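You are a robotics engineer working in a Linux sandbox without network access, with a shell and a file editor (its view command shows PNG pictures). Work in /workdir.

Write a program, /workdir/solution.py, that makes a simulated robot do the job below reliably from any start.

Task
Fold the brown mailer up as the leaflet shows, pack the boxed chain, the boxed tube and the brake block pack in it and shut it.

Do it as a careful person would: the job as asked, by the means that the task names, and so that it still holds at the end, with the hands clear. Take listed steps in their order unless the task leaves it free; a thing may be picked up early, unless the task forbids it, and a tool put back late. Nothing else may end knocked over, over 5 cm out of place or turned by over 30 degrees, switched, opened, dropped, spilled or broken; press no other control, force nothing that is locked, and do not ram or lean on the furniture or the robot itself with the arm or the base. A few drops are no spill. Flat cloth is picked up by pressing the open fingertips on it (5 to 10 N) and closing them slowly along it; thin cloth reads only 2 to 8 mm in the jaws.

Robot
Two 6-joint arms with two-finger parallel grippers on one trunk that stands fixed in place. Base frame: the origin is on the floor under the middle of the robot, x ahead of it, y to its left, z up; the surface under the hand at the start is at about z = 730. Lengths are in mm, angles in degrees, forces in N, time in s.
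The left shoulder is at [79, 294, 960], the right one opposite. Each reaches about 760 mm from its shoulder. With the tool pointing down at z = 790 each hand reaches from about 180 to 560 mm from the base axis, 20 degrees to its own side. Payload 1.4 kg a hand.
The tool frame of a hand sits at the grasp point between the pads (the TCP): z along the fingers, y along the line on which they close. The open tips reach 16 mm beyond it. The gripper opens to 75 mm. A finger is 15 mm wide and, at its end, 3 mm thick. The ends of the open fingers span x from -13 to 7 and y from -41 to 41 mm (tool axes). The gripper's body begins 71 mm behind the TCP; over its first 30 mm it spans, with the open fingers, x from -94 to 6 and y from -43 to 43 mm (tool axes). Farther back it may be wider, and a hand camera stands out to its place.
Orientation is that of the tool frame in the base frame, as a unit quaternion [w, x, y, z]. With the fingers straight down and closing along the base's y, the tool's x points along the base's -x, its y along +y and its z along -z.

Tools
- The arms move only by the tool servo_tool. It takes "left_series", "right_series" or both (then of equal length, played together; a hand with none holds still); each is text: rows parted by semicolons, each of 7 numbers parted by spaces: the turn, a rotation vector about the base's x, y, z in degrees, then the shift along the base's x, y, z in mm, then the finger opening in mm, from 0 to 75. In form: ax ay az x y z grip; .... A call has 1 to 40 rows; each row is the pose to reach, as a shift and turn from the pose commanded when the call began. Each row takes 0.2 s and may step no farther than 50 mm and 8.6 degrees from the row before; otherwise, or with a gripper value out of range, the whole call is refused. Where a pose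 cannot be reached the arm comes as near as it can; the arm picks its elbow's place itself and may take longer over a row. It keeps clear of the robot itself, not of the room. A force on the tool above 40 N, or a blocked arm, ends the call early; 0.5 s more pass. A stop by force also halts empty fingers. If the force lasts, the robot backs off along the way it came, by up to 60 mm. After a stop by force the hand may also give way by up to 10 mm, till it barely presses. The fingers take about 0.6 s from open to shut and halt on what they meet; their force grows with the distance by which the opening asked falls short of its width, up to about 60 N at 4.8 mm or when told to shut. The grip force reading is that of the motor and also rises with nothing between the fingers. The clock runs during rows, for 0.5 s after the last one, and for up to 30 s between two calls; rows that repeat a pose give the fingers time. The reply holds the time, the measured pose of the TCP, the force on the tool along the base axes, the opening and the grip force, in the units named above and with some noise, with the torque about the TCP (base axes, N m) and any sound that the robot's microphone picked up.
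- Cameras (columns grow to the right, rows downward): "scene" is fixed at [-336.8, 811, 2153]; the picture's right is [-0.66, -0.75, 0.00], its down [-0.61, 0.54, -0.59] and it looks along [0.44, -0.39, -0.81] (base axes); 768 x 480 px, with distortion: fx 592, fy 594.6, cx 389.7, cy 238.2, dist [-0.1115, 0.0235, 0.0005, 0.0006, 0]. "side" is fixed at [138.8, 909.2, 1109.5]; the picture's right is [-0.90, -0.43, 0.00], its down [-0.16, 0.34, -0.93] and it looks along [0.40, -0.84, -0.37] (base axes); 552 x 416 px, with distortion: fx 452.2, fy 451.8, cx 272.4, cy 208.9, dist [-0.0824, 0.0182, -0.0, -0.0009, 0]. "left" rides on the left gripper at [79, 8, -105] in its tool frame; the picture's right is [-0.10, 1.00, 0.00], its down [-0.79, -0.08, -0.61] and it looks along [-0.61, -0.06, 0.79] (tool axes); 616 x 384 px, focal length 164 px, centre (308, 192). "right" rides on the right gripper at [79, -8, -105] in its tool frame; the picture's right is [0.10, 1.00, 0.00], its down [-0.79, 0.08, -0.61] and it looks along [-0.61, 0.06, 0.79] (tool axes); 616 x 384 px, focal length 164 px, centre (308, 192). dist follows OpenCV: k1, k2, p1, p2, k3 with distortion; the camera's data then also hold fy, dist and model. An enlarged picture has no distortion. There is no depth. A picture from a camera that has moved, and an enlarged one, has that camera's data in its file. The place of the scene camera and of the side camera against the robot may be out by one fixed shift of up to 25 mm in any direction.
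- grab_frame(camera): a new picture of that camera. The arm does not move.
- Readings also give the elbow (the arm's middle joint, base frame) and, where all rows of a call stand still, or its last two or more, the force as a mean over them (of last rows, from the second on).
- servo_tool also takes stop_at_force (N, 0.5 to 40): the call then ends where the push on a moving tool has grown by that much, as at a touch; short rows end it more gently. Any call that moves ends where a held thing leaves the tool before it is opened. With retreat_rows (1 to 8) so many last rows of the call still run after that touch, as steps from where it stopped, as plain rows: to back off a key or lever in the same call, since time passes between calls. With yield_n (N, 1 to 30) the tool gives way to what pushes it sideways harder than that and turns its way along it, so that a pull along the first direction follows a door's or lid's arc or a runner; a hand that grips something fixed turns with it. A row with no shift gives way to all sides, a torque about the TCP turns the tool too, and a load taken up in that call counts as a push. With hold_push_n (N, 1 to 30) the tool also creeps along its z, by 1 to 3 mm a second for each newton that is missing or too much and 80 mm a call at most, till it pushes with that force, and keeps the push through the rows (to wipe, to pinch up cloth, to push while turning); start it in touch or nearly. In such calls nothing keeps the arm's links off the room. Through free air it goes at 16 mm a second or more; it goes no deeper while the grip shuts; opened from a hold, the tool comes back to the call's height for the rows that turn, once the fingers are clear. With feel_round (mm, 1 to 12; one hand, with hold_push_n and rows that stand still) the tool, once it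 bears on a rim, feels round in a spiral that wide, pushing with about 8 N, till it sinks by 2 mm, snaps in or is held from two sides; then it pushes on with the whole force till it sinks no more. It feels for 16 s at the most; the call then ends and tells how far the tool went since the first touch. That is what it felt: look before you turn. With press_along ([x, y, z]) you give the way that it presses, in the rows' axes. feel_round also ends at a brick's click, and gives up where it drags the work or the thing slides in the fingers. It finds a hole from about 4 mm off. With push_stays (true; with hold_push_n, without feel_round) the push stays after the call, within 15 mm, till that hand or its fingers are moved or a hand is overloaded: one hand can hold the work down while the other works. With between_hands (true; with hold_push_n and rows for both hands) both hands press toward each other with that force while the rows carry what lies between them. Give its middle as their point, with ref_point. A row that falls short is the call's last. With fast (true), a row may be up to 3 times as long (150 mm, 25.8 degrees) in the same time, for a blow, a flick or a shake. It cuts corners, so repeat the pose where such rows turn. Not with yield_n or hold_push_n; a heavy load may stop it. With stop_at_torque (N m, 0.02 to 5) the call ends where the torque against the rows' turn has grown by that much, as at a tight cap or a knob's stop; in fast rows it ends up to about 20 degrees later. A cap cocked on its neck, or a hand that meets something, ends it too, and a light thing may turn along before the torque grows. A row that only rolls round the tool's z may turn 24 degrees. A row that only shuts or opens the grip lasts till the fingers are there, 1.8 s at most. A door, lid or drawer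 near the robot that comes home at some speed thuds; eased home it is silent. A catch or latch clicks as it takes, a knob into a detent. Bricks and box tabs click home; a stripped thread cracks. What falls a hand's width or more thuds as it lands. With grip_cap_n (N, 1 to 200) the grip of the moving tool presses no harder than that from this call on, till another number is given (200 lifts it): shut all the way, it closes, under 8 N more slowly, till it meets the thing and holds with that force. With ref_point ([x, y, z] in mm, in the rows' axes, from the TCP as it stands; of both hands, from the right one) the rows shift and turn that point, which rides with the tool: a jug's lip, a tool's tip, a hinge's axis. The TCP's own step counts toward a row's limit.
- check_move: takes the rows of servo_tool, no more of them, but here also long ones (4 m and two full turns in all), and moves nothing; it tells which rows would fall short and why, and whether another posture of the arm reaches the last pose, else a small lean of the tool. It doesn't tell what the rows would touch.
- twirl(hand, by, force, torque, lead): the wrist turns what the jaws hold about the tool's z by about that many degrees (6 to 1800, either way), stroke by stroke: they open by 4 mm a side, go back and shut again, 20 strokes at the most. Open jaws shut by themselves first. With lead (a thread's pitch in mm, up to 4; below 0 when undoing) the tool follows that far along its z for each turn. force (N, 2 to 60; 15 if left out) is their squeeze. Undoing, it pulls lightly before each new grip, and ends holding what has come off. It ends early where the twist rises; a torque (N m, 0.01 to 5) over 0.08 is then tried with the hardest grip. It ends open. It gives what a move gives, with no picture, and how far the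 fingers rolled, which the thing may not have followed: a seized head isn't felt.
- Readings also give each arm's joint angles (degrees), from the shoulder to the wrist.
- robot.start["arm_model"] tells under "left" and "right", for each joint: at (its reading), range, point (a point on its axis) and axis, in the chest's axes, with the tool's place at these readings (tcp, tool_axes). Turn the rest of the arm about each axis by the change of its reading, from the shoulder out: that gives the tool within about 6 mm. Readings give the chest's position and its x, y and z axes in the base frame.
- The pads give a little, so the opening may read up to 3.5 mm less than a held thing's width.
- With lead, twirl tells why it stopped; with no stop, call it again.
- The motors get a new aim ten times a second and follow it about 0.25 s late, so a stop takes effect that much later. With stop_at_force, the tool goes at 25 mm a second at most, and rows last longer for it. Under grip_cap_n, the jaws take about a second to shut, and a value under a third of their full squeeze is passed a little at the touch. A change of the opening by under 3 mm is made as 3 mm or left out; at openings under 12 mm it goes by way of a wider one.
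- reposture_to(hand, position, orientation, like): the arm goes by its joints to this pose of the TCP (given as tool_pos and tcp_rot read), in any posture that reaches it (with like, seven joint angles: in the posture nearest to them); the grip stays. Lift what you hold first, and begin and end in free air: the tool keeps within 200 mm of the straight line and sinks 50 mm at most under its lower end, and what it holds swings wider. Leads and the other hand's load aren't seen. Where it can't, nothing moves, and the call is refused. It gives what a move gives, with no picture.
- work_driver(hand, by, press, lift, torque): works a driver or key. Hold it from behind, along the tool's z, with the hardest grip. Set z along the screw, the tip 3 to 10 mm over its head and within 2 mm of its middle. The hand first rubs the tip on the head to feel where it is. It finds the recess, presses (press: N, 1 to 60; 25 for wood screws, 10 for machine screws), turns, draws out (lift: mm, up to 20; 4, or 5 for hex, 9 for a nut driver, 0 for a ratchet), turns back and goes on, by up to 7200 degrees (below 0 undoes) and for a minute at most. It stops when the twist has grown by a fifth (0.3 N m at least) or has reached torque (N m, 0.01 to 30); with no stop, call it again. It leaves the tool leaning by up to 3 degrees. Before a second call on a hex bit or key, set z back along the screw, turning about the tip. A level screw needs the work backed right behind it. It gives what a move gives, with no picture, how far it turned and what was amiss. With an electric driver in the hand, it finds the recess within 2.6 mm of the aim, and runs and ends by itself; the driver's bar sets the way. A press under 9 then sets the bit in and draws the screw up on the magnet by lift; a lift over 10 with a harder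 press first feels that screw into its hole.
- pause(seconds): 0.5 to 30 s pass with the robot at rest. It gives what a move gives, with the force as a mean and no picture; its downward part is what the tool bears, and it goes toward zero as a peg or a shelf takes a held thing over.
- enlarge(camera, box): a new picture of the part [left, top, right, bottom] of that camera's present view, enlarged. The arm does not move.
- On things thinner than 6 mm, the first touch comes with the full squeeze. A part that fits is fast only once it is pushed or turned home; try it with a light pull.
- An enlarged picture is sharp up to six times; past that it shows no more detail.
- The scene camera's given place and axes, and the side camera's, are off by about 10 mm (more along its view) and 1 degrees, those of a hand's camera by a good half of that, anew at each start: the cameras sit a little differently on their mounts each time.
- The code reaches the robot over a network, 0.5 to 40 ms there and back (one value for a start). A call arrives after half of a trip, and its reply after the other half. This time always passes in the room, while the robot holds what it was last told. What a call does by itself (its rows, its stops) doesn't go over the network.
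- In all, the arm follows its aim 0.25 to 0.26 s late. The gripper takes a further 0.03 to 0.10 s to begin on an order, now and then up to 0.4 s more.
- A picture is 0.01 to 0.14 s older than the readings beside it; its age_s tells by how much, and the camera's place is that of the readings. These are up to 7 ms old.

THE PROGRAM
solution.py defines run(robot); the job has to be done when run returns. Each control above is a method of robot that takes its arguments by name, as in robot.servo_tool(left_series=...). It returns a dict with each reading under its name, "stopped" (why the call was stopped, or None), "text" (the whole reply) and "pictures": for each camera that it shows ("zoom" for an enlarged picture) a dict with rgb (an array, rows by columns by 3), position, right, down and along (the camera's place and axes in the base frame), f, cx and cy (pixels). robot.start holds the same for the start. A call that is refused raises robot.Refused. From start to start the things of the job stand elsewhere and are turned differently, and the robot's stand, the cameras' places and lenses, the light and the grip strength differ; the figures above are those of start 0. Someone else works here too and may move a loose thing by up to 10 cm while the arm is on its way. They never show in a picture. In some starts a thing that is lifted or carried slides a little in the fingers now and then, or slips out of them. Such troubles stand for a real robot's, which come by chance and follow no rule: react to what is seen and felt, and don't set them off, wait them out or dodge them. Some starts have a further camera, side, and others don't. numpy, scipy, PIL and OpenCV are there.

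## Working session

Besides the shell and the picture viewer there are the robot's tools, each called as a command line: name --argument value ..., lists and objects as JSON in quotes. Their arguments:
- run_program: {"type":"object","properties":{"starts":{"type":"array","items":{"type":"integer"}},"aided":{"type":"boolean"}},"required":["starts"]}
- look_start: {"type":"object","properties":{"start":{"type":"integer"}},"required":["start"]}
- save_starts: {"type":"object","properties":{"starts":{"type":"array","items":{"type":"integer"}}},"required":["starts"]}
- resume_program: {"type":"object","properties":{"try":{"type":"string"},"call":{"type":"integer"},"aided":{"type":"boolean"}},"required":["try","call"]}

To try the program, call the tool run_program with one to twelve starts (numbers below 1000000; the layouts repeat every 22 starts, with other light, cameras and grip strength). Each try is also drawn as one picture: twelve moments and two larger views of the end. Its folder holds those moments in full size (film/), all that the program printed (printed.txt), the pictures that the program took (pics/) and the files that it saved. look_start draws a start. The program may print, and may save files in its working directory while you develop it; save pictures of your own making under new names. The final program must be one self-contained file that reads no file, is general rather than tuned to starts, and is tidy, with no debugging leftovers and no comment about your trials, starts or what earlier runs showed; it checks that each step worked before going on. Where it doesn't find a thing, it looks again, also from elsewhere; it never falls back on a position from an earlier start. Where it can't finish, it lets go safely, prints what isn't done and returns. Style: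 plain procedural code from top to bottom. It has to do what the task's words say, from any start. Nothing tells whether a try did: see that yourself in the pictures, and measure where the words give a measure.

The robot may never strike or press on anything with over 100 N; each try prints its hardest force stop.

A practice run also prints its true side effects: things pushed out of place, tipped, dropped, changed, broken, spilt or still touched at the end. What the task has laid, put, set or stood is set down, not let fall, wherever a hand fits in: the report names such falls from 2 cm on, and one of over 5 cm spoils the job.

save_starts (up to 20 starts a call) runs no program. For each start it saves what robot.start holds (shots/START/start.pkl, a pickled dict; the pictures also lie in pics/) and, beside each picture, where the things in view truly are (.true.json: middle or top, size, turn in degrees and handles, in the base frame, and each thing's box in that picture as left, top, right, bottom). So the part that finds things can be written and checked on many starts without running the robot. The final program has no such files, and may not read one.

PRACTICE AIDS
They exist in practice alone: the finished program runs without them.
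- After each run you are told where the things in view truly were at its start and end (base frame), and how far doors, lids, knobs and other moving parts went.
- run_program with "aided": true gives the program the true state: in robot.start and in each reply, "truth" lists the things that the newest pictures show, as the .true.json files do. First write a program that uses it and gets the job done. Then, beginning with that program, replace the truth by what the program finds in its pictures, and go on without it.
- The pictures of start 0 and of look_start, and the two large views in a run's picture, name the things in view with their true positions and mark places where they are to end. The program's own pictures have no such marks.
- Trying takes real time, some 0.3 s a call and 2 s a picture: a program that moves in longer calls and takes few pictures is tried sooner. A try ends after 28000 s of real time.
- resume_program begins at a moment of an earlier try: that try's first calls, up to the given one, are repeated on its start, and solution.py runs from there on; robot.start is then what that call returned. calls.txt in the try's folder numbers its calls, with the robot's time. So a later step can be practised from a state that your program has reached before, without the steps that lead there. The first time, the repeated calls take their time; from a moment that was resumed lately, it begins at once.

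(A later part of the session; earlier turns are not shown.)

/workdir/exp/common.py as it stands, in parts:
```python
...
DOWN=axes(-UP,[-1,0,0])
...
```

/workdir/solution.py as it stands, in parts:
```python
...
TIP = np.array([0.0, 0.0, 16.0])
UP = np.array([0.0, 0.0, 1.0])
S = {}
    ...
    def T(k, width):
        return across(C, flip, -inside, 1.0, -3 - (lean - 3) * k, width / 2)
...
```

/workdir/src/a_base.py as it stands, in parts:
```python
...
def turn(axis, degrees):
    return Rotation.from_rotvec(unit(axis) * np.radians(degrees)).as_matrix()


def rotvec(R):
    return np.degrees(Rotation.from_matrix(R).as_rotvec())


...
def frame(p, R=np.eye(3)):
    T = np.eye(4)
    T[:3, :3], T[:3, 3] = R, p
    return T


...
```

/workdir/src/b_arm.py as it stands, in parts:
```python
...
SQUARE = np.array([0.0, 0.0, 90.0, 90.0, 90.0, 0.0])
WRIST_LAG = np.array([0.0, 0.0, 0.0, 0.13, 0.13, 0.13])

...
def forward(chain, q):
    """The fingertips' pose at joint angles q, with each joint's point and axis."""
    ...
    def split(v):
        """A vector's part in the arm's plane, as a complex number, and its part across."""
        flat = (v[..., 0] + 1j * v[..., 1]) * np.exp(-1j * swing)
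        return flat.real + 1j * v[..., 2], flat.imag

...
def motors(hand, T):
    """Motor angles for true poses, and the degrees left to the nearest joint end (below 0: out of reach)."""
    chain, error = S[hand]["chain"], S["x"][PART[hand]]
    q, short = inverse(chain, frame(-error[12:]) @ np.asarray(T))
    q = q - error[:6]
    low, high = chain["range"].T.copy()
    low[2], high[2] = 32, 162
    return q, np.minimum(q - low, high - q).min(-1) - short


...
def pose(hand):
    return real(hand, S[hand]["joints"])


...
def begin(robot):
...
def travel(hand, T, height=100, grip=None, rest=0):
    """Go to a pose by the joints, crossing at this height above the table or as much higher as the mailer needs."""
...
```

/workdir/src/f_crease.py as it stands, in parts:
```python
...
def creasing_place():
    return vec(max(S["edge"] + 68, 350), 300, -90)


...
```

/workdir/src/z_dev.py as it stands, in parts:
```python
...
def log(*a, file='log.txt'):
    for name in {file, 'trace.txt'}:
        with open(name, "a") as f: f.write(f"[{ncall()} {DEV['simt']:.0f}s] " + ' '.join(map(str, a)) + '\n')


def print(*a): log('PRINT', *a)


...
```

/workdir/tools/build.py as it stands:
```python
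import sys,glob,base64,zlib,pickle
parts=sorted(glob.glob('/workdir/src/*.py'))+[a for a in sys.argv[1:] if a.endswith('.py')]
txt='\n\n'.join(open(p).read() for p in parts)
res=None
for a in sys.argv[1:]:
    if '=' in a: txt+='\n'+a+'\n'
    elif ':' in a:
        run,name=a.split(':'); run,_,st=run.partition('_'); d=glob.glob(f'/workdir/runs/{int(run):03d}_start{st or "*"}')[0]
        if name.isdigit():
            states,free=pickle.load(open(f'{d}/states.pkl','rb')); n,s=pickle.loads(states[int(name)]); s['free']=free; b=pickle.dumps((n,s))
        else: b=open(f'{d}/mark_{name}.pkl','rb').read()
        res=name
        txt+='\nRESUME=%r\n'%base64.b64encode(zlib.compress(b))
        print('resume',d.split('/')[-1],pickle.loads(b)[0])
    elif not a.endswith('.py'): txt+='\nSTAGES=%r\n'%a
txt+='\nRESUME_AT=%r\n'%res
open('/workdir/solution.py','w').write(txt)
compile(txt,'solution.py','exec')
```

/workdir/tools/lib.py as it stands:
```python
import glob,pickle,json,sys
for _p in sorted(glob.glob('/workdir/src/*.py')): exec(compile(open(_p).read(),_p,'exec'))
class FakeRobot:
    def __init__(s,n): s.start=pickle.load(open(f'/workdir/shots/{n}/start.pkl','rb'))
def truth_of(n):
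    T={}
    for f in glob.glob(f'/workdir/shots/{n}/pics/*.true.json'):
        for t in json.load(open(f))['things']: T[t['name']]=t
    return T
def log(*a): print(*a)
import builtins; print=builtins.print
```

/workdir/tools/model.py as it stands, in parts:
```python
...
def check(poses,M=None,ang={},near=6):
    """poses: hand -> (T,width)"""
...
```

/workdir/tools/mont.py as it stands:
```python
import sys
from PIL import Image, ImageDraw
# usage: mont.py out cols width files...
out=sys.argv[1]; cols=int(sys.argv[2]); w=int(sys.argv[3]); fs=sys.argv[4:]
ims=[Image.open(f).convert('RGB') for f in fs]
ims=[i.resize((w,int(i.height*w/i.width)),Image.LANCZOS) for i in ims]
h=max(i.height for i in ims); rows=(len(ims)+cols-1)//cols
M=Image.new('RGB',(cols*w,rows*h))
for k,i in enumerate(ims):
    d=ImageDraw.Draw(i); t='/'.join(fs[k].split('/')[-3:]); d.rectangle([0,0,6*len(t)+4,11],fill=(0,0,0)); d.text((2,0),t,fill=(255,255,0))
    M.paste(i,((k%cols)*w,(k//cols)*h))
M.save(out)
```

```bash
cd /workdir; sed -n 1,60p tools/model.py | cut -c1-220; cat tools/gap.py | head -30 | cut -c1-200; grep -l check_move runs/*/calls.txt
```

```text
# offline geometry: hand/arm/box clouds, clearances, drawing. exec after lib.py
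from scipy.spatial import cKDTree
from PIL import Image
sn=lambda a:np.sin(np.radians(a)); cs=lambda a:np.cos(np.radians(a))
FH=[0,25,45,58,68,87]; FX=[-7,-28,-47,-66,-92,-94]; FT=[3,8,15,21,25,25]
def hand_boxes(w,hand):
    B=[]
    for s in (1,-1):
        for i in range(len(FH)-2):
            B.append([[x,s*(w/2+t*k),-h] for h,xl,t in zip(FH[i:i+2],FX[i:i+2],FT[i:i+2]) for x in (xl,6) for k in (0,1)])
    box=lambda x,y,z:[[a,b,c] for c in z for a in x for b in y]
    yy=max(43,w/2+25)
    B.append(box((-94,6),(-yy,yy),(-68,-87))); B.append(box((-94,6),(-43,43),(-87,-117)))
    B.append(box((-70,-16),(-27,27),(-117,-215)))
    c=8 if hand=='left' else -8
    B.append(box((63,95),(c-14,c+14),(-105,-137)))
    B.append([[x,c*k+y,z+dz] for x,z,k in ((-15,-165,0),(70,-125,1)) for dz in (-5,5) for y in (-5,5)])
    return np.array(B,float)
def fill(b,step=6):
    b=b.reshape(2,2,2,3); n=[int(np.ceil(np.linalg.norm(np.take(b,1,a)-np.take(b,0,a),axis=-1).max()/step))+1 for a in range(3)]
    g=np.stack(np.meshgrid(*[np.linspace(0,1,k) for k in n],indexing='ij'),-1).reshape(-1,3); g=g[((g==0)|(g==1)).any(1)]
    W=np.stack([1-g,g],-1); return np.einsum('ni,nj,nk,ijkc->nc',W[:,0],W[:,1],W[:,2],b)
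_HC={}
def hand_cloud(w,hand):
    k=(round(w),hand)
    if k not in _HC: _HC[k]=np.vstack([fill(b,5 if i<8 else 9) for i,b in enumerate(hand_boxes(w,hand))])
    return _HC[k]
def arm_caps(hand,q):
    T,P,A=forward(S[hand]['chain'],q)
    return [(P[1],P[2],38),(P[2],P[2],50),(P[2]+.25*(P[3]-P[2]),P[3],36),(P[3],P[4]+15*A[4],34)]
def cap_balls(C): return np.array([[*(a+(b-a)*t),r] for a,b,r in C for t in np.linspace(0,1,2+int(np.linalg.norm(b-a)/15))])
AB=lambda n:n.upper() if n in('lid','base') else ''.join(w[0] for w in n.split()).upper()
def setf(**k):
    for n in FOLDS: expect(n,k.get(AB(n),0),1)
def box_polys(M=None,ang=None): return {AB(n):(F,PANELS[n][3]) for n,F in panel_frames().items()}
def poly_dist(F,poly,X):
    L=apply(inv(F),X); a=poly; e=np.roll(poly,-1,0)-a; r=L[:,None,:2]-a
    t=np.clip((r*e).sum(-1)/(e*e).sum(-1),0,1); d=np.linalg.norm(r-t[...,None]*e,axis=-1).min(1)
    c=e[:,0]*r[...,1]-e[:,1]*r[...,0]; d[(c>=0).all(1)|(c<=0).all(1)]=0
    return np.hypot(d,L[:,2])-1.5
def solve(hand,T): return motors(hand,T)
def check(poses,M=None,ang={},near=6):
    """poses: hand -> (T,width)"""
    txt=[];C={};Bl={}
    for h,(T,w) in poses.items():
        q,m=solve(h,T); C[h]=apply(T,hand_cloud(w,h)); Bl[h]=cap_balls(arm_caps(h,q))
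        s=f"{h[0]} m{m:.0f} q{q.round().astype(int).tolist()} low{C[h][:,2].min()-730:.0f}"
        X=np.vstack([np.c_[C[h],np.zeros(len(C[h]))],Bl[h][-8:]]); d=(np.hypot(np.maximum(X[:,0]-140,0),np.maximum(abs(X[:,2]-885)-12,0))-X[:,3]).min()
        if d<25: s+=f' PLATE{d:.0f}'
        if M is not None:
            s+=''.join(f' {n}:{d:.0f}' for n,(F,p) in box_polys(M,ang).items() if (d:=poly_dist(F,p,C[h]).min())<near)
        txt.append(s)
    if len(C)==2:
        tl,tr=cKDTree(C['left']),cKDTree(C['right']); l,r=Bl['left'],Bl['right']
        d=min(tl.query(C['right'])[0].min(),(tl.query(r[:,:3])[0]-r[:,3]).min(),(tr.query(l[:,:3])[0]-l[:,3]).min(),(np.linalg.norm(l[:,None,:3]-r[:,:3],axis=-1)-l[:,3:]-r[:,3]).min())
        txt.append(f'GAP{d:.0f}')
    return ' | '.join(txt)
def draw(poses,M=None,ang={},eye=(-0.5,1,0.6),at=None,scale=1.0,size=(480,400),cam=None,img=None):
    at=M[:3,3]+[0,0,80] if at is None else np.array(at); f=-unit(eye); r=unit(np.cross(f,UP if abs(f[2])<.99 else [1,0,0])); d=np.cross(f,r)
    def pr(X):
exec(open('/workdir/tools/lib.py').read()); exec(open('/workdir/tools/model.py').read())
d=sorted(glob.glob('/workdir/runs/*'))[-1]; st=pickle.load(open(d+'/states.pkl','rb')); S.update(pickle.loads(st[max(st)])[1])
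print(check({h:(pose(h),S[h]['width']) for h in HANDS},box_frame()))
runs/003_start0/calls.txt
```

```bash
cd /workdir; sed -i 's/max(S\["edge"\] + 68, 350)/max(S["edge"] + 48, 345)/' src/f_crease.py
cat > exp/p1.py <<'E'
def probe():
    out=[]; travel(L,frame([400,250,830],DOWN))
    start=forward(S[L]['chain'],S[L]['sent'])[0]@frame(-TIP)
    for y in (300,130,0):
      for z in (735,790,900):
        for tilt in (0,25,42):
          for roll in (0,90,-90):
            Ts=[frame([x,y,z],turn([0,1,0],-tilt)@turn(UP,roll)@DOWN) for x in range(400,150,-10)]
            rows=[[*rotvec(t[:3,:3]@start[:3,:3].T),*(t[:3,3]-start[:3,3]),40] for t in [T@frame(-TIP) for T in Ts]]
            try: r=S['robot'].check_move(left_series=';'.join(' '.join(f'{n:.2f}' for n in l) for l in rows)); out.append((y,z,tilt,roll,Ts,r['text']))
            except Exception as e: log(e)
    pickle.dump(out,open('probe.pkl','wb'))
E
python3 tools/build.py exp/p1.py survey,probe
```

```text
(no output)
```

run_program --starts '[1,8,13]' --aided true

```text
start 1: the program ran to its end; ended at 72 s after 126 calls; force stops 0; side effects: none; picture: runs/079_start1/film.png
truly, at the start (base frame, mm): brown mailer middle [434.0, 298.0, 731.0], turned -98.0 degrees; boxed chain middle [654.0, -149.0, 749.0], turned 57.0 degrees; brown mailer inside top [438.0, 298.0, 733.0], turned -98.0 degrees; boxed tube middle [586.0, -103.0, 755.0], turned 54.0 degrees; brake block pack middle [718.0, -191.0, 748.0], turned 56.0 degrees; brown mailer right front ear middle [330.0, 191.0, 731.0], turned to -0.0 degrees (shut 90.0, open 0.0); brown mailer right wall top middle [412.0, 137.0, 731.0], turned to 0.0 degrees (shut 90.0, open 0.0); brown mailer right inner wall middle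 [407.0, 104.0, 731.0], turned to 0.0 degrees (shut 90.0, open 0.0); brown mailer right outer wall middle [417.0, 171.0, 731.0], turned to -0.0 degrees (shut 90.0, open 0.0); brown mailer front wall middle [346.0, 311.0, 731.0], turned to -0.0 degrees (shut 90.0, open 0.0); brown mailer right back ear middle [505.0, 166.0, 731.0], turned to 0.0 degrees (shut 90.0, open 0.0); brown mailer back wall middle [523.0, 286.0, 731.0], turned to -0.0 degrees (shut 90.0, open 0.0); brown mailer left front ear middle [364.0, 430.0, 731.0], turned to -0.0 degrees (shut 90.0, open 0.0); brown mailer right lid wing middle [596.0, 165.0, 731.0], turned to 0.0 degrees (shut 90.0, open 0.0); brown mailer left outer wall middle [452.0, 426.0, 731.0], turned to -0.0 degrees (shut 90.0, open 0.0); brown mailer lid middle [610.0, 274.0, 731.0], turned to -0.0 degrees (shut 90.0, open 0.0)
truly, at the end (base frame, mm): brown mailer middle [434.0, 298.0, 731.0], turned -98.0 degrees; boxed chain middle [654.0, -149.0, 749.0], turned 57.0 degrees; brown mailer inside top [438.0, 298.0, 733.0], turned -98.0 degrees; boxed tube middle [586.0, -103.0, 755.0], turned 54.0 degrees; brake block pack middle [718.0, -191.0, 748.0], turned 56.0 degrees; brown mailer front wall middle [346.0, 311.0, 731.0], turned to -0.0 degrees (shut 90.0, open 0.0); brown mailer right outer wall middle [417.0, 171.0, 731.0], turned to -0.0 degrees (shut 90.0, open 0.0); brown mailer right front ear middle [330.0, 191.0, 731.0], turned to -0.0 degrees (shut 90.0, open 0.0); brown mailer right wall top middle [412.0, 137.0, 731.0], turned to 0.0 degrees (shut 90.0, open 0.0); brown mailer back wall middle [523.0, 286.0, 731.0], turned to -0.0 degrees (shut 90.0, open 0.0); brown mailer right back ear middle [505.0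, 166.0, 731.0], turned to 0.0 degrees (shut 90.0, open 0.0); brown mailer right inner wall middle [407.0, 104.0, 731.0], turned to 0.0 degrees (shut 90.0, open 0.0); brown mailer left front ear middle [364.0, 430.0, 731.0], turned to -0.0 degrees (shut 90.0, open 0.0); brown mailer left outer wall middle [452.0, 426.0, 731.0], turned to -0.0 degrees (shut 90.0, open 0.0); brown mailer left back ear middle [538.0, 406.0, 731.0], turned to 0.0 degrees (shut 90.0, open 0.0); brown mailer lid middle [610.0, 274.0, 731.0], turned to -0.0 degrees (shut 90.0, open 0.0)
truly, parts that move: brown mailer right front ear turns from 90 (shut) to 0 (open) degrees: -0 at the start, -0 to -0 on the way, -0 at the end; brown mailer right wall top turns from 90 (shut) to 0 (open) degrees: 0 at the start, 0 to 0 on the way, 0 at the end; brown mailer right inner wall turns from 90 (shut) to 0 (open) degrees: 0 at the start, 0 to 0 on the way, 0 at the end; brown mailer right outer wall turns from 90 (shut) to 0 (open) degrees: -0 at the start, -0 to -0 on the way, -0 at the end; brown mailer front wall turns from 90 (shut) to 0 (open) degrees: -0 at the start, -0 to -0 on the way, -0 at the end; brown mailer right back ear turns from 90 (shut) to 0 (open) degrees: 0 at the start, 0 to 0 on the way, 0 at the end; brown mailer back wall turns from 90 (shut) to 0 (open) degrees: -0 at the start, -0 to -0 on the way, -0 at the end; brown mailer left front ear turns from 90 (shut) to 0 (open) degrees: -0 at the start, -0 to -0 on the way, -0 at the end

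start 8: the program ran to its end; ended at 74 s after 127 calls; force stops 0; side effects: none; picture: runs/079_start8/film.png
truly, at the start (base frame, mm): brown mailer middle [297.0, 132.0, 731.0], turned -70.0 degrees; boxed chain middle [501.0, -251.0, 749.0], turned 74.0 degrees; brown mailer inside top [301.0, 134.0, 733.0], turned -70.0 degrees; boxed tube middle [422.0, -227.0, 755.0], turned 71.0 degrees; brake block pack middle [573.0, -273.0, 748.0], turned 73.0 degrees; brown mailer right outer wall middle [342.0, 11.0, 731.0], turned to -0.0 degrees (shut 90.0, open 0.0); brown mailer right wall top middle [354.0, -20.0, 731.0], turned to 0.0 degrees (shut 90.0, open 0.0); brown mailer right back ear middle [422.0, 50.0, 731.0], turned to 0.0 degrees (shut 90.0, open 0.0); brown mailer back wall middle [381.0, 164.0, 731.0], turned to -0.0 degrees (shut 90.0, open 0.0); brown mailer right front ear middle [257.0, -12.0, 731.0], turned to -0.0 degrees (shut 90.0, open 0.0); brown mailer front wall middle [213.0, 101.0, 731.0], turned to 0.0 degrees (shut 90.0, open 0.0); brown mailer right inner wall middle [365.0, -51.0, 731.0], turned to 0.0 degrees (shut 90.0, open 0.0); bicycle spares board middle [499.0, -250.0, 734.0], turned 73.0 degrees; brown mailer right lid wing middle [502.0, 92.0, 731.0], turned to 0.0 degrees (shut 90.0, open 0.0); brown mailer lid middle [463.0, 194.0, 731.0], turned to -0.0 degrees (shut 90.0, open 0.0); brown mailer left outer wall middle [252.0, 253.0, 731.0], turned to -0.0 degrees (shut 90.0, open 0.0)
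truly, at the end (base frame, mm): brown mailer middle [297.0, 132.0, 731.0], turned -70.0 degrees; boxed chain middle [501.0, -251.0, 749.0], turned 74.0 degrees; brown mailer inside top [301.0, 134.0, 733.0], turned -70.0 degrees; boxed tube middle [422.0, -227.0, 755.0], turned 71.0 degrees; brake block pack middle [573.0, -273.0, 748.0], turned 73.0 degrees; brown mailer left lid wing middle [426.0, 297.0, 731.0], turned to 0.0 degrees (shut 90.0, open 0.0); brown mailer left back ear middle [337.0, 277.0, 731.0], turned to 0.0 degrees (shut 90.0, open 0.0); brown mailer lid middle [463.0, 194.0, 731.0], turned to -0.0 degrees (shut 90.0, open 0.0); brown mailer back wall middle [381.0, 164.0, 731.0], turned to -0.0 degrees (shut 90.0, open 0.0); brown mailer tuck flap middle [542.0, 224.0, 731.0], turned to -0.0 degrees (shut 90.0, open 0.0); brown mailer left outer wall middle [252.0, 253.0, 731.0], turned to -0.0 degrees (shut 90.0, open 0.0); brown mailer left wall top middle [240.0, 285.0, 731.0], turned to 0.0 degrees (shut 90.0, open 0.0); brown mailer right lid wing middle [502.0, 92.0, 731.0], turned to 0.0 degrees (shut 90.0, open 0.0); brown mailer left inner wall middle [228.0, 316.0, 731.0], turned to 0.0 degrees (shut 90.0, open 0.0); brown mailer right back ear middle [422.0, 50.0, 731.0], turned to 0.0 degrees (shut 90.0, open 0.0); brown mailer left front ear middle [172.0, 215.0, 731.0], turned to -0.0 degrees (shut 90.0, open 0.0)
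truly, parts that move: brown mailer right outer wall turns from 90 (shut) to 0 (open) degrees: -0 at the start, -0 to -0 on the way, -0 at the end; brown mailer right wall top turns from 90 (shut) to 0 (open) degrees: 0 at the start, 0 to 0 on the way, 0 at the end; brown mailer right back ear turns from 90 (shut) to 0 (open) degrees: 0 at the start, 0 to 0 on the way, 0 at the end; brown mailer back wall turns from 90 (shut) to 0 (open) degrees: -0 at the start, -0 to -0 on the way, -0 at the end; brown mailer right front ear turns from 90 (shut) to 0 (open) degrees: -0 at the start, -0 to -0 on the way, -0 at the end; brown mailer front wall turns from 90 (shut) to 0 (open) degrees: 0 at the start, 0 to 0 on the way, 0 at the end; brown mailer right inner wall turns from 90 (shut) to 0 (open) degrees: 0 at the start, 0 to 0 on the way, 0 at the end; brown mailer right lid wing turns from 90 (shut) to 0 (open) degrees: 0 at the start, 0 to 0 on the way, 0 at the end

start 13: the program ran to its end; ended at 75 s after 127 calls; force stops 0; side effects: none; picture: runs/079_start13/film.png
truly, at the start (base frame, mm): brown mailer middle [467.0, 256.0, 731.0], turned -61.0 degrees; boxed chain middle [573.0, -206.0, 749.0], turned 99.0 degrees; brown mailer inside top [470.0, 258.0, 733.0], turned -61.0 degrees; boxed tube middle [491.0, -217.0, 755.0], turned 96.0 degrees; brake block pack middle [648.0, -195.0, 748.0], turned 98.0 degrees; brown mailer front wall middle [389.0, 212.0, 731.0], turned to 0.0 degrees (shut 90.0, open 0.0); brown mailer left front ear middle [331.0, 319.0, 731.0], turned to -0.0 degrees (shut 90.0, open 0.0); brown mailer right front ear middle [449.0, 107.0, 731.0], turned to -0.0 degrees (shut 90.0, open 0.0); brown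 mailer left outer wall middle [404.0, 368.0, 731.0], turned to -0.0 degrees (shut 90.0, open 0.0); brown mailer right outer wall middle [529.0, 143.0, 731.0], turned to -0.0 degrees (shut 90.0, open 0.0); brown mailer left wall top middle [388.0, 398.0, 731.0], turned to 0.0 degrees (shut 90.0, open 0.0); brown mailer right wall top middle [546.0, 113.0, 731.0], turned to 0.0 degrees (shut 90.0, open 0.0); brown mailer back wall middle [545.0, 299.0, 731.0], turned to -0.0 degrees (shut 90.0, open 0.0); brown mailer left inner wall middle [372.0, 427.0, 731.0], turned to 0.0 degrees (shut 90.0, open 0.0); brown mailer right inner wall middle [562.0, 84.0, 731.0], turned to 0.0 degrees (shut 90.0, open 0.0); brown mailer left back ear middle [485.0, 404.0, 731.0], turned to 0.0 degrees (shut 90.0, open 0.0)
truly, at the end (base frame, mm): brown mailer middle [467.0, 256.0, 731.0], turned -61.0 degrees; boxed chain middle [573.0, -206.0, 749.0], turned 99.0 degrees; brown mailer inside top [470.0, 258.0, 733.0], turned -61.0 degrees; boxed tube middle [491.0, -217.0, 755.0], turned 96.0 degrees; brake block pack middle [648.0, -195.0, 748.0], turned 98.0 degrees; brown mailer front wall middle [389.0, 212.0, 731.0], turned to 0.0 degrees (shut 90.0, open 0.0); brown mailer left front ear middle [331.0, 319.0, 731.0], turned to -0.0 degrees (shut 90.0, open 0.0); brown mailer left outer wall middle [404.0, 368.0, 731.0], turned to -0.0 degrees (shut 90.0, open 0.0); brown mailer left wall top middle [388.0, 398.0, 731.0], turned to 0.0 degrees (shut 90.0, open 0.0); brown mailer right front ear middle [449.0, 107.0, 731.0], turned to -0.0 degrees (shut 90.0, open 0.0); brown mailer back wall middle [545.0, 299.0, 731.0], turned to -0.0 degrees (shut 90.0, open 0.0); brown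 mailer right outer wall middle [529.0, 143.0, 731.0], turned to -0.0 degrees (shut 90.0, open 0.0); brown mailer left back ear middle [485.0, 404.0, 731.0], turned to 0.0 degrees (shut 90.0, open 0.0); brown mailer left inner wall middle [372.0, 427.0, 731.0], turned to 0.0 degrees (shut 90.0, open 0.0); brown mailer right wall top middle [546.0, 113.0, 731.0], turned to 0.0 degrees (shut 90.0, open 0.0); brown mailer right back ear middle [603.0, 193.0, 731.0], turned to 0.0 degrees (shut 90.0, open 0.0)
truly, parts that move: brown mailer front wall turns from 90 (shut) to 0 (open) degrees: 0 at the start, 0 to 0 on the way, 0 at the end; brown mailer left front ear turns from 90 (shut) to 0 (open) degrees: -0 at the start, -0 to -0 on the way, -0 at the end; brown mailer right front ear turns from 90 (shut) to 0 (open) degrees: -0 at the start, -0 to -0 on the way, -0 at the end; brown mailer left outer wall turns from 90 (shut) to 0 (open) degrees: -0 at the start, -0 to -0 on the way, -0 at the end; brown mailer right outer wall turns from 90 (shut) to 0 (open) degrees: -0 at the start, -0 to -0 on the way, -0 at the end; brown mailer left wall top turns from 90 (shut) to 0 (open) degrees: 0 at the start, 0 to 0 on the way, 0 at the end; brown mailer right wall top turns from 90 (shut) to 0 (open) degrees: 0 at the start, 0 to 0 on the way, 0 at the end; brown mailer back wall turns from 90 (shut) to 0 (open) degrees: -0 at the start, -0 to -0 on the way, -0 at the end
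```

```bash
cd /workdir; for d in $(ls -d runs/* | tail -3); do echo $d; cut -c1-250 $d/log.txt; done
```

```text
runs/079_start1
[4 4s] fit survey l ok 20/60:-0.44 57/77:0.24 err9,0,1
[6 10s] fit calibrate l ok 106/127:0.35 err7,1,0
[8 13s] fit calibrate l ok 78/99:0.30 err8,0,0
[11 16s] fit calibrate l ok 60/75:0.30 err4,7,1
[13 19s] fit calibrate l ok 78/95:0.32 err4,2,0
[15 22s] fit calibrate l ok 66/84:0.28 err4,8,1
[17 25s] fit calibrate l ok 85/104:0.32 err4,4,0
[19 29s] fit calibrate l ok 99/119:0.34 err4,3,0
[21 31s] fit calibrate l ok 83/101:0.33 err4,2,0
[23 34s] fit calibrate l ok 79/99:0.30 err4,2,0
[26 41s] fit calibrate r ok 69/86:0.30 67/86:0.28 err3,0,0
[28 44s] fit calibrate r ok 29/35:0.23 err3,-3,-1
[31 46s] fit calibrate r ok 61/75:0.30 err3,-1,-1
[33 49s] fit calibrate r ok 34/49:0.16 35/48:0.19 err3,-1,0
[35 52s] fit calibrate r ok 59/71:0.32 err3,-1,0
[37 55s] fit calibrate r ok 41/50:0.28 err3,1,0
[39 57s] fit calibrate r ok 86/109:0.30 err3,1,0
[41 60s] fit calibrate r ok 83/100:0.33 err2,2,0
[43 62s] fit calibrate r ok 77/95:0.31 err2,1,0
[44 68s] MARK survey real 82 M434,298,-98 
[44 68s] edge 315.0 [ 0.1 -0.3  1.1 -2.2 -0.2 -0.9  5.8  2.2 -0.7 -0.3  0.3  0.1 -1.3  1.4  3.4] [-1.2  1.  -0.4  0.8 -2.   1.8 -2.9 -2.7  4.2  0.1 -0.5  0.6  1.3 -1.4 -0.1]
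[126 70s] MARK probe real 97 M434,298,-98 
[126 70s] real time 97
runs/079_start13
[5 5s] fit survey l ok 12/94:-0.46 71/94:0.21 err5,-4,-1
[7 12s] fit calibrate l ok 90/114:0.30 err0,3,1
[9 15s] fit calibrate l ok 75/95:0.23 err2,4,1
[12 18s] fit calibrate l ok 73/92:0.27 err2,15,2
[14 20s] fit calibrate l ok 76/95:0.30 err2,13,2
[16 23s] fit calibrate l ok 60/81:0.20 err2,12,2
[18 26s] fit calibrate l ok 74/97:0.21 err1,11,2
[20 30s] fit calibrate l ok 85/106:0.25 err1,12,2
[22 33s] fit calibrate l ok 74/103:0.23 err2,12,2
[24 35s] fit calibrate l ok 66/86:0.14 67/86:0.14 err1,11,2
[27 43s] fit calibrate r ok 73/87:0.33 73/87:0.33 err0,4,1
[29 46s] fit calibrate r ok 27/36:0.18 err-1,0,0
[32 49s] fit calibrate r ok 58/75:0.27 err-2,-2,0
[34 51s] fit calibrate r ok 48/58:0.29 err-2,-3,0
[36 54s] fit calibrate r ok 78/103:0.26 err-2,-2,0
[38 57s] fit calibrate r ok 32/47:0.15 32/49:0.13 err-2,-1,0
[40 60s] fit calibrate r ok 86/108:0.25 err-2,0,0
[42 62s] fit calibrate r ok 87/111:0.25 err-2,1,0
[44 65s] fit calibrate r ok 100/130:0.29 err-2,1,0
[45 70s] MARK survey real 81 M467,256,-61 
[45 70s] edge 230.0 [-0.3 -0.2  0.8 -1.1 -1.   0.5 -0.9 -0.2  1.1 -0.7  0.3  0.3 -2.   1.5  0.9] [-0.3  1.1 -1.6  2.3  0.1  0.9  1.5 -1.7  0.6 -0.   0.3 -0.6  2.  -1.5 -2.8]
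[127 72s] MARK probe real 96 M467,256,-61 
[127 72s] real time 96
runs/079_start8
[5 6s] fit survey l ok 13/98:-0.52 71/97:0.24 err-11,5,4
[7 12s] fit calibrate l ok 85/107:0.31 err-7,6,2
[9 15s] fit calibrate l ok 73/92:0.30 err-9,7,1
[12 18s] fit calibrate l ok 69/90:0.26 err-1,10,2
[14 21s] fit calibrate l ok 84/101:0.34 err-1,8,1
[16 24s] fit calibrate l ok 61/77:0.27 err-1,9,2
[18 27s] fit calibrate l ok 67/83:0.26 err-1,9,2
[20 30s] fit calibrate l ok 64/78:0.32 err0,11,2
[22 32s] fit calibrate l ok 77/99:0.28 err1,12,2
[24 34s] fit calibrate l ok 52/65:0.29 err3,15,3
[27 44s] fit calibrate r ok 76/96:0.29 75/96:0.29 err1,10,2
[29 46s] fit calibrate r ok 78/99:0.29 err-1,8,2
[32 49s] fit calibrate r ok 56/75:0.24 err-2,7,1
[34 52s] fit calibrate r ok 66/89:0.24 err-2,8,1
[36 54s] fit calibrate r ok 78/98:0.30 err-2,9,2
[38 57s] fit calibrate r ok 81/100:0.32 err-2,9,2
[40 61s] fit calibrate r ok 65/86:0.26 err-2,6,1
[42 63s] fit calibrate r ok 66/82:0.29 err-2,6,1
[44 66s] fit calibrate r ok 76/98:0.28 err-2,6,1
[45 71s] MARK survey real 81 M297,132,-70 
[45 71s] edge 170.0 [-1.2  0.4  0.1  0.7 -0.4 -4.2 -9.2 -1.5  4.   0.2  0.1 -0.  -0.2 -1.6  1.5] [ 0.6  0.3 -0.2 -0.7  0.   1.6  2.3  2.   8.6 -0.1 -0.2  0.5  0.2  1.6  1. ]
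[127 73s] MARK probe real 94 M297,132,-70 
[127 73s] real time 94
```

```bash
cd /workdir; cat > /tmp/t.py <<'E'
exec(open('/workdir/tools/lib.py').read()); exec(open('/workdir/tools/model.py').read())
d='/workdir/runs/079_start8'; S.update(pickle.load(open(d+'/mark_probe.pkl','rb'))[1]); S['x'][:30]=0
out=pickle.load(open(d+'/probe.pkl','rb'))
print(out[7][5][:500])
E
python3 /tmp/t.py;  python3 tools/mont.py v/a.png 3 300 runs/079*/map.png
```

```text
left hand would fall short: row 10, 11, 12, 13, 14, 15, 16, 17, 18, 19, 20, 21, 22, 23, 24, 25 (row 10: joint 3 at its end (1 is at the shoulder); short by 9.0 mm and 0.0 degrees; no clear posture reaches the last pose from here)
```

View /workdir/v/a.png

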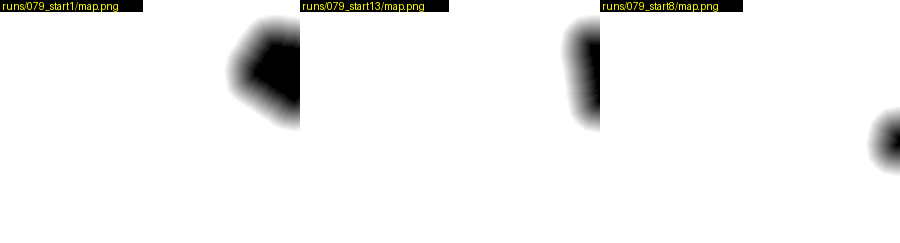

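```bash
cd /workdir; cat > /tmp/t.py <<'E'
exec(open('/workdir/tools/lib.py').read()); exec(open('/workdir/tools/model.py').read())
d='/workdir/runs/079_start8'; S.update(pickle.load(open(d+'/mark_probe.pkl','rb'))[1]); S['x'][:30]=0
out=pickle.load(open(d+'/probe.pkl','rb'))
import collections; c=collections.Counter()
for y,z,t,r,Ts,txt in out:
    m=re.search(r'\(row (\d+): ([^;(]*)',txt); room=motors(L,Ts)[1]; mine=np.argmax(np.r_[room<0,True]); i=int(m[1])-1 if m else 25
    c[m[2] if m else 'ok']+=1
    if i<mine: print(y,z,t,r,'x',400-10*i,'mine',400-10*mine,m[2],check({L:(Ts[i-1],40)}).split('low')[1])
print(c)
E
python3 /tmp/t.py; ls runs/079_start8/pics | head -12 | tr '\n' ' '; python3 tools/mont.py v/a.png 3 450 $(for d in runs/079*; do ls $d/pics/*zoom.png | sed -n 2p; done)
```

```text
300 735 0 0 x 250 mine 170 the arm would meet the robot's body 5
300 735 0 90 x 220 mine 210 the arm would meet the robot's body 5
300 735 0 -90 x 220 mine 210 the arm would meet the robot's body 5
300 735 25 0 x 310 mine 280 the arm would meet the robot's body 2
300 790 0 0 x 210 mine 150 the arm would meet the robot's body 60 PLATE0
300 790 0 90 x 220 mine 180 the arm would meet the robot's body 60
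300 790 0 -90 x 220 mine 180 the arm would meet the robot's body 60
300 900 0 0 x 190 mine 150 the arm would meet the robot's body 170
300 900 0 90 x 180 mine 150 the arm would meet the robot's body 170
300 900 0 -90 x 180 mine 150 the arm would meet the robot's body 170
300 900 25 0 x 260 mine 150 the arm would meet the robot's body 167
300 900 25 90 x 210 mine 150 the arm would meet the robot's body 160
300 900 25 -90 x 210 mine 150 the arm would meet the robot's body 160
300 900 42 0 x 290 mine 150 the arm would meet the robot's body 166
130 735 0 0 x 250 mine 150 the arm would meet the robot's body 5
130 735 0 -90 x 220 mine 150 the arm would meet the robot's body 5
130 735 25 0 x 310 mine 150 the arm would meet the robot's body 2
130 735 25 -90 x 240 mine 150 the arm would meet the robot's body -5 PLATE6
130 735 42 0 x 320 mine 220 the arm would meet the robot's body 1
130 735 42 -90 x 300 mine 150 the arm would meet the robot's body -10 PLATE6
130 790 0 0 x 160 mine 150 the arm would meet the robot's body 60 PLATE0
130 790 0 -90 x 220 mine 150 the arm would meet the robot's body 60
130 790 25 0 x 190 mine 150 the arm would meet the robot's body 57 PLATE0
130 790 25 -90 x 250 mine 150 the arm would meet the robot's body 50
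130 790 42 0 x 320 mine 150 the arm would meet the robot's body 56
130 790 42 -90 x 260 mine 150 the arm would meet the robot's body 45 PLATE2
0 735 0 0 x 250 mine 150 the arm would meet the robot's body 5
0 735 0 -90 x 220 mine 150 the arm would meet the robot's body 5
0 735 25 0 x 310 mine 150 the arm would meet the robot's body 2
0 735 25 -90 x 240 mine 150 the arm would meet the robot's body -5 PLATE6
0 735 42 0 x 320 mine 150 the arm would meet the robot's body 1
0 735 42 -90 x 300 mine 150 the arm would meet the robot's body -10 PLATE6
0 790 0 0 x 160 mine 150 the arm would meet the robot's body 60 PLATE0
0 790 0 -90 x 220 mine 150 the arm would meet the robot's body 60
0 790 25 0 x 190 mine 150 the arm would meet the robot's body 57 PLATE0
0 790 25 -90 x 250 mine 150 the arm would meet the robot's body 50
0 790 42 0 x 320 mine 150 the arm would meet the robot's body 56
0 790 42 -90 x 260 mine 150 the arm would meet the robot's body 45 PLATE2
Counter({"the arm would meet the robot's body": 45, 'joint 6 at its end ': 18, 'ok': 12, 'joint 3 at its end ': 6})
000_left.json 000_left.png 000_right.json 000_right.png 000_scene.json 000_scene.png 000_side.json 000_side.png 003_zoom.json 003_zoom.png 006_zoom.json 006_zoom.png 
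```

View /workdir/v/a.png

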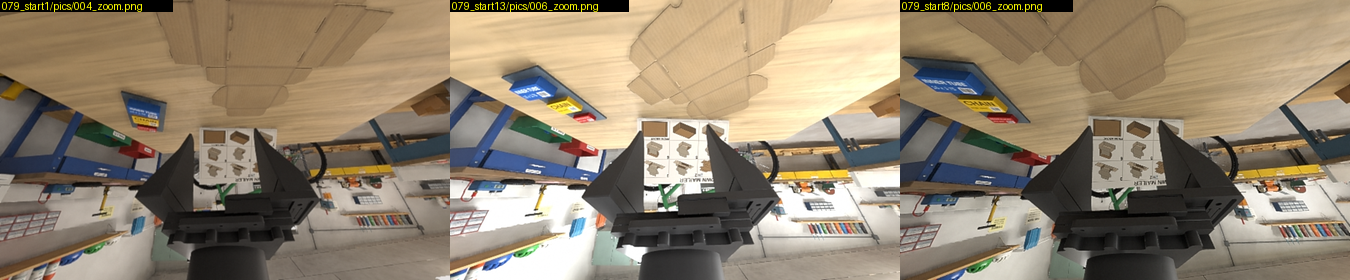

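```bash
cd /workdir; cat > /tmp/t.py <<'E'
exec(open('/workdir/tools/lib.py').read()); exec(open('/workdir/tools/model.py').read())
for n in range(20):
    r=FakeRobot(n); begin(r); print(n,r.start['chest position'],S[L]['chain']['knots'][0],S[L]['chain']['knots'][1],pose(L)[:3,3].round(),end=' | ' if n%2==0 else '\n')
E
python3 /tmp/t.py
```

```text
0 [-0.0, -0.1, 960.0] [ 60.  299.9 919.1] [ 80.  299.8 960. ] [346. 196. 927.] | 1 [-0.2, 0.0, 960.0] [ 59.8 300.  919.1] [ 79.8 300.  960. ] [303. 145. 970.]
2 [-0.1, 0.0, 959.9] [ 59.9 300.  919. ] [ 79.9 300.  959.9] [334. 210. 951.] | 3 [-0.1, -0.1, 960.0] [ 59.9 299.9 919.1] [ 79.9 299.9 960. ] [274. -12. 927.]
4 [-0.1, -0.0, 960.0] [ 59.9 300.  919.1] [ 79.9 300.  960. ] [307. 134. 948.] | 5 [-0.0, -0.2, 960.0] [ 60.  299.8 919.1] [ 80.  299.8 960. ] [339. 205. 926.]
6 [0.1, -0.0, 960.0] [ 60.1 300.  919.1] [ 80.1 299.9 960. ] [364. 153. 927.] | 7 [-0.0, 0.1, 960.1] [ 60.  300.1 919.2] [ 80.  300.1 960.1] [322.  87. 929.]
8 [-0.0, 0.2, 960.0] [ 60.  300.2 919.1] [ 80.1 300.2 960. ] [329.  66. 927.] | 9 [0.1, -0.2, 959.9] [ 60.1 299.8 919. ] [ 80.1 299.8 959.9] [300. 150. 975.]
10 [-0.2, -0.2, 960.0] [ 59.8 299.8 919.1] [ 79.8 299.8 960. ] [274.  21. 955.] | 11 [-0.0, 0.2, 959.9] [ 60.  300.2 919. ] [ 80.  300.2 959.9] [270.  36. 981.]
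12 [-0.0, -0.2, 960.0] [ 60.  299.8 919.1] [ 80.  299.7 960. ] [318.  97. 927.] | 13 [-0.0, 0.1, 960.1] [ 60.  300.1 919.2] [ 80.  300.1 960.1] [345. 196. 926.]
14 [-0.1, 0.2, 960.0] [ 59.9 300.2 919.1] [ 79.8 300.2 960. ] [320. 104. 928.] | 15 [0.0, -0.0, 960.0] [ 60.  300.  919.1] [ 80. 300. 960.] [324.  86. 928.]
16 [0.1, -0.1, 960.1] [ 60.1 299.9 919.2] [ 80.1 299.9 960.1] [260.  80. 995.] | 17 [-0.1, -0.0, 960.0] [ 59.9 300.  919.1] [ 79.9 300.  960. ] [313. 244. 978.]
18 [-0.0, 0.1, 960.1] [ 60.  300.1 919.2] [ 80.  300.1 960.1] [324. 227. 958.] | 19 [0.1, 0.2, 959.9] [ 60.1 300.2 919. ] [ 80.1 300.2 959.9] [312. 123. 984.]
```

```bash
cd /workdir; python3 - <<'E'
s=open('/workdir/src/b_arm.py').read()
s=s.replace('''    return q, np.minimum(q - low, high - q).min(-1) - short
''','''    x, _, z, _ = np.moveaxis(np.asarray(T) @ BULGES.T, -2, 0)
    off_stand = np.hypot(np.maximum(x - 110, 0), np.maximum(850 - z, 0)).min(-1) - 72
    return q, np.minimum(np.minimum(q - low, high - q).min(-1) - short, off_stand)
''')
s=s.replace('''WRIST_LAG =''','''BULGES = np.array([(79, 0, -121, 1), (-43, 0, -160, 1), (-43, 0, -230, 1)]
                  + [(x, y, -100, 1) for x in (-5, -80) for y in (-45, 45)], float)  # of the camera, wrist and gripper
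WRIST_LAG =''')
s=s.replace('''and the degrees left to the nearest joint end (below 0: out of reach)''','''and the room left to the joints' ends and the stand (below 0: out of reach)''')
open('/workdir/src/b_arm.py','w').write(s)
E
cat > /tmp/t.py <<'E'
exec(open('/workdir/tools/lib.py').read())
d='/workdir/runs/079_start8'; S.update(pickle.load(open(d+'/mark_probe.pkl','rb'))[1]); S['x'][:30]=0
for k,(y,z,t,r,Ts,txt) in enumerate(pickle.load(open(d+'/probe.pkl','rb'))):
    m=re.search(r'\(row (\d+): ([^;(]*)',txt); room=motors(L,Ts)[1]; mine=np.argmax(np.r_[room<0,True]); i=int(m[1])-1 if m else 25
    if y: print((y,z) if k%9==0 else '',f'{t}/{r}:{400-10*i}{10*(i-mine):+d}',end='\n' if k%9==8 else '')
E
python3 /tmp/t.py
```

```text
(300, 735) 0/0:250+10 0/90:220+0 0/-90:220+0 25/0:310-20 25/90:250+70 25/-90:250+70 42/0:320+40 42/90:310+70 42/-90:310+70
(300, 790) 0/0:210+50 0/90:220+0 0/-90:220+0 25/0:250+50 25/90:250+50 25/-90:250+50 42/0:320+30 42/90:320+60 42/-90:310+70
(300, 900) 0/0:190+70 0/90:180+40 0/-90:180+40 25/0:260+40 25/90:210+60 25/-90:210+60 42/0:290+30 42/90:220+110 42/-90:210+120
(130, 735) 0/0:250+10 0/90:280+10 0/-90:220+0 25/0:310-20 25/90:340+10 25/-90:240+30 42/0:320-20 42/90:350+0 42/-90:300+30
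(130, 790) 0/0:160+100 0/90:280+10 0/-90:220+0 25/0:190+110 25/90:340+10 25/-90:250+20 42/0:320-10 42/90:350+0 42/-90:260+70
(130, 900) 0/0:150+110 0/90:280+10 0/-90:150+70 25/0:150+150 25/90:340+10 25/-90:150+120 42/0:150+170 42/90:350+0 42/-90:150+180
```

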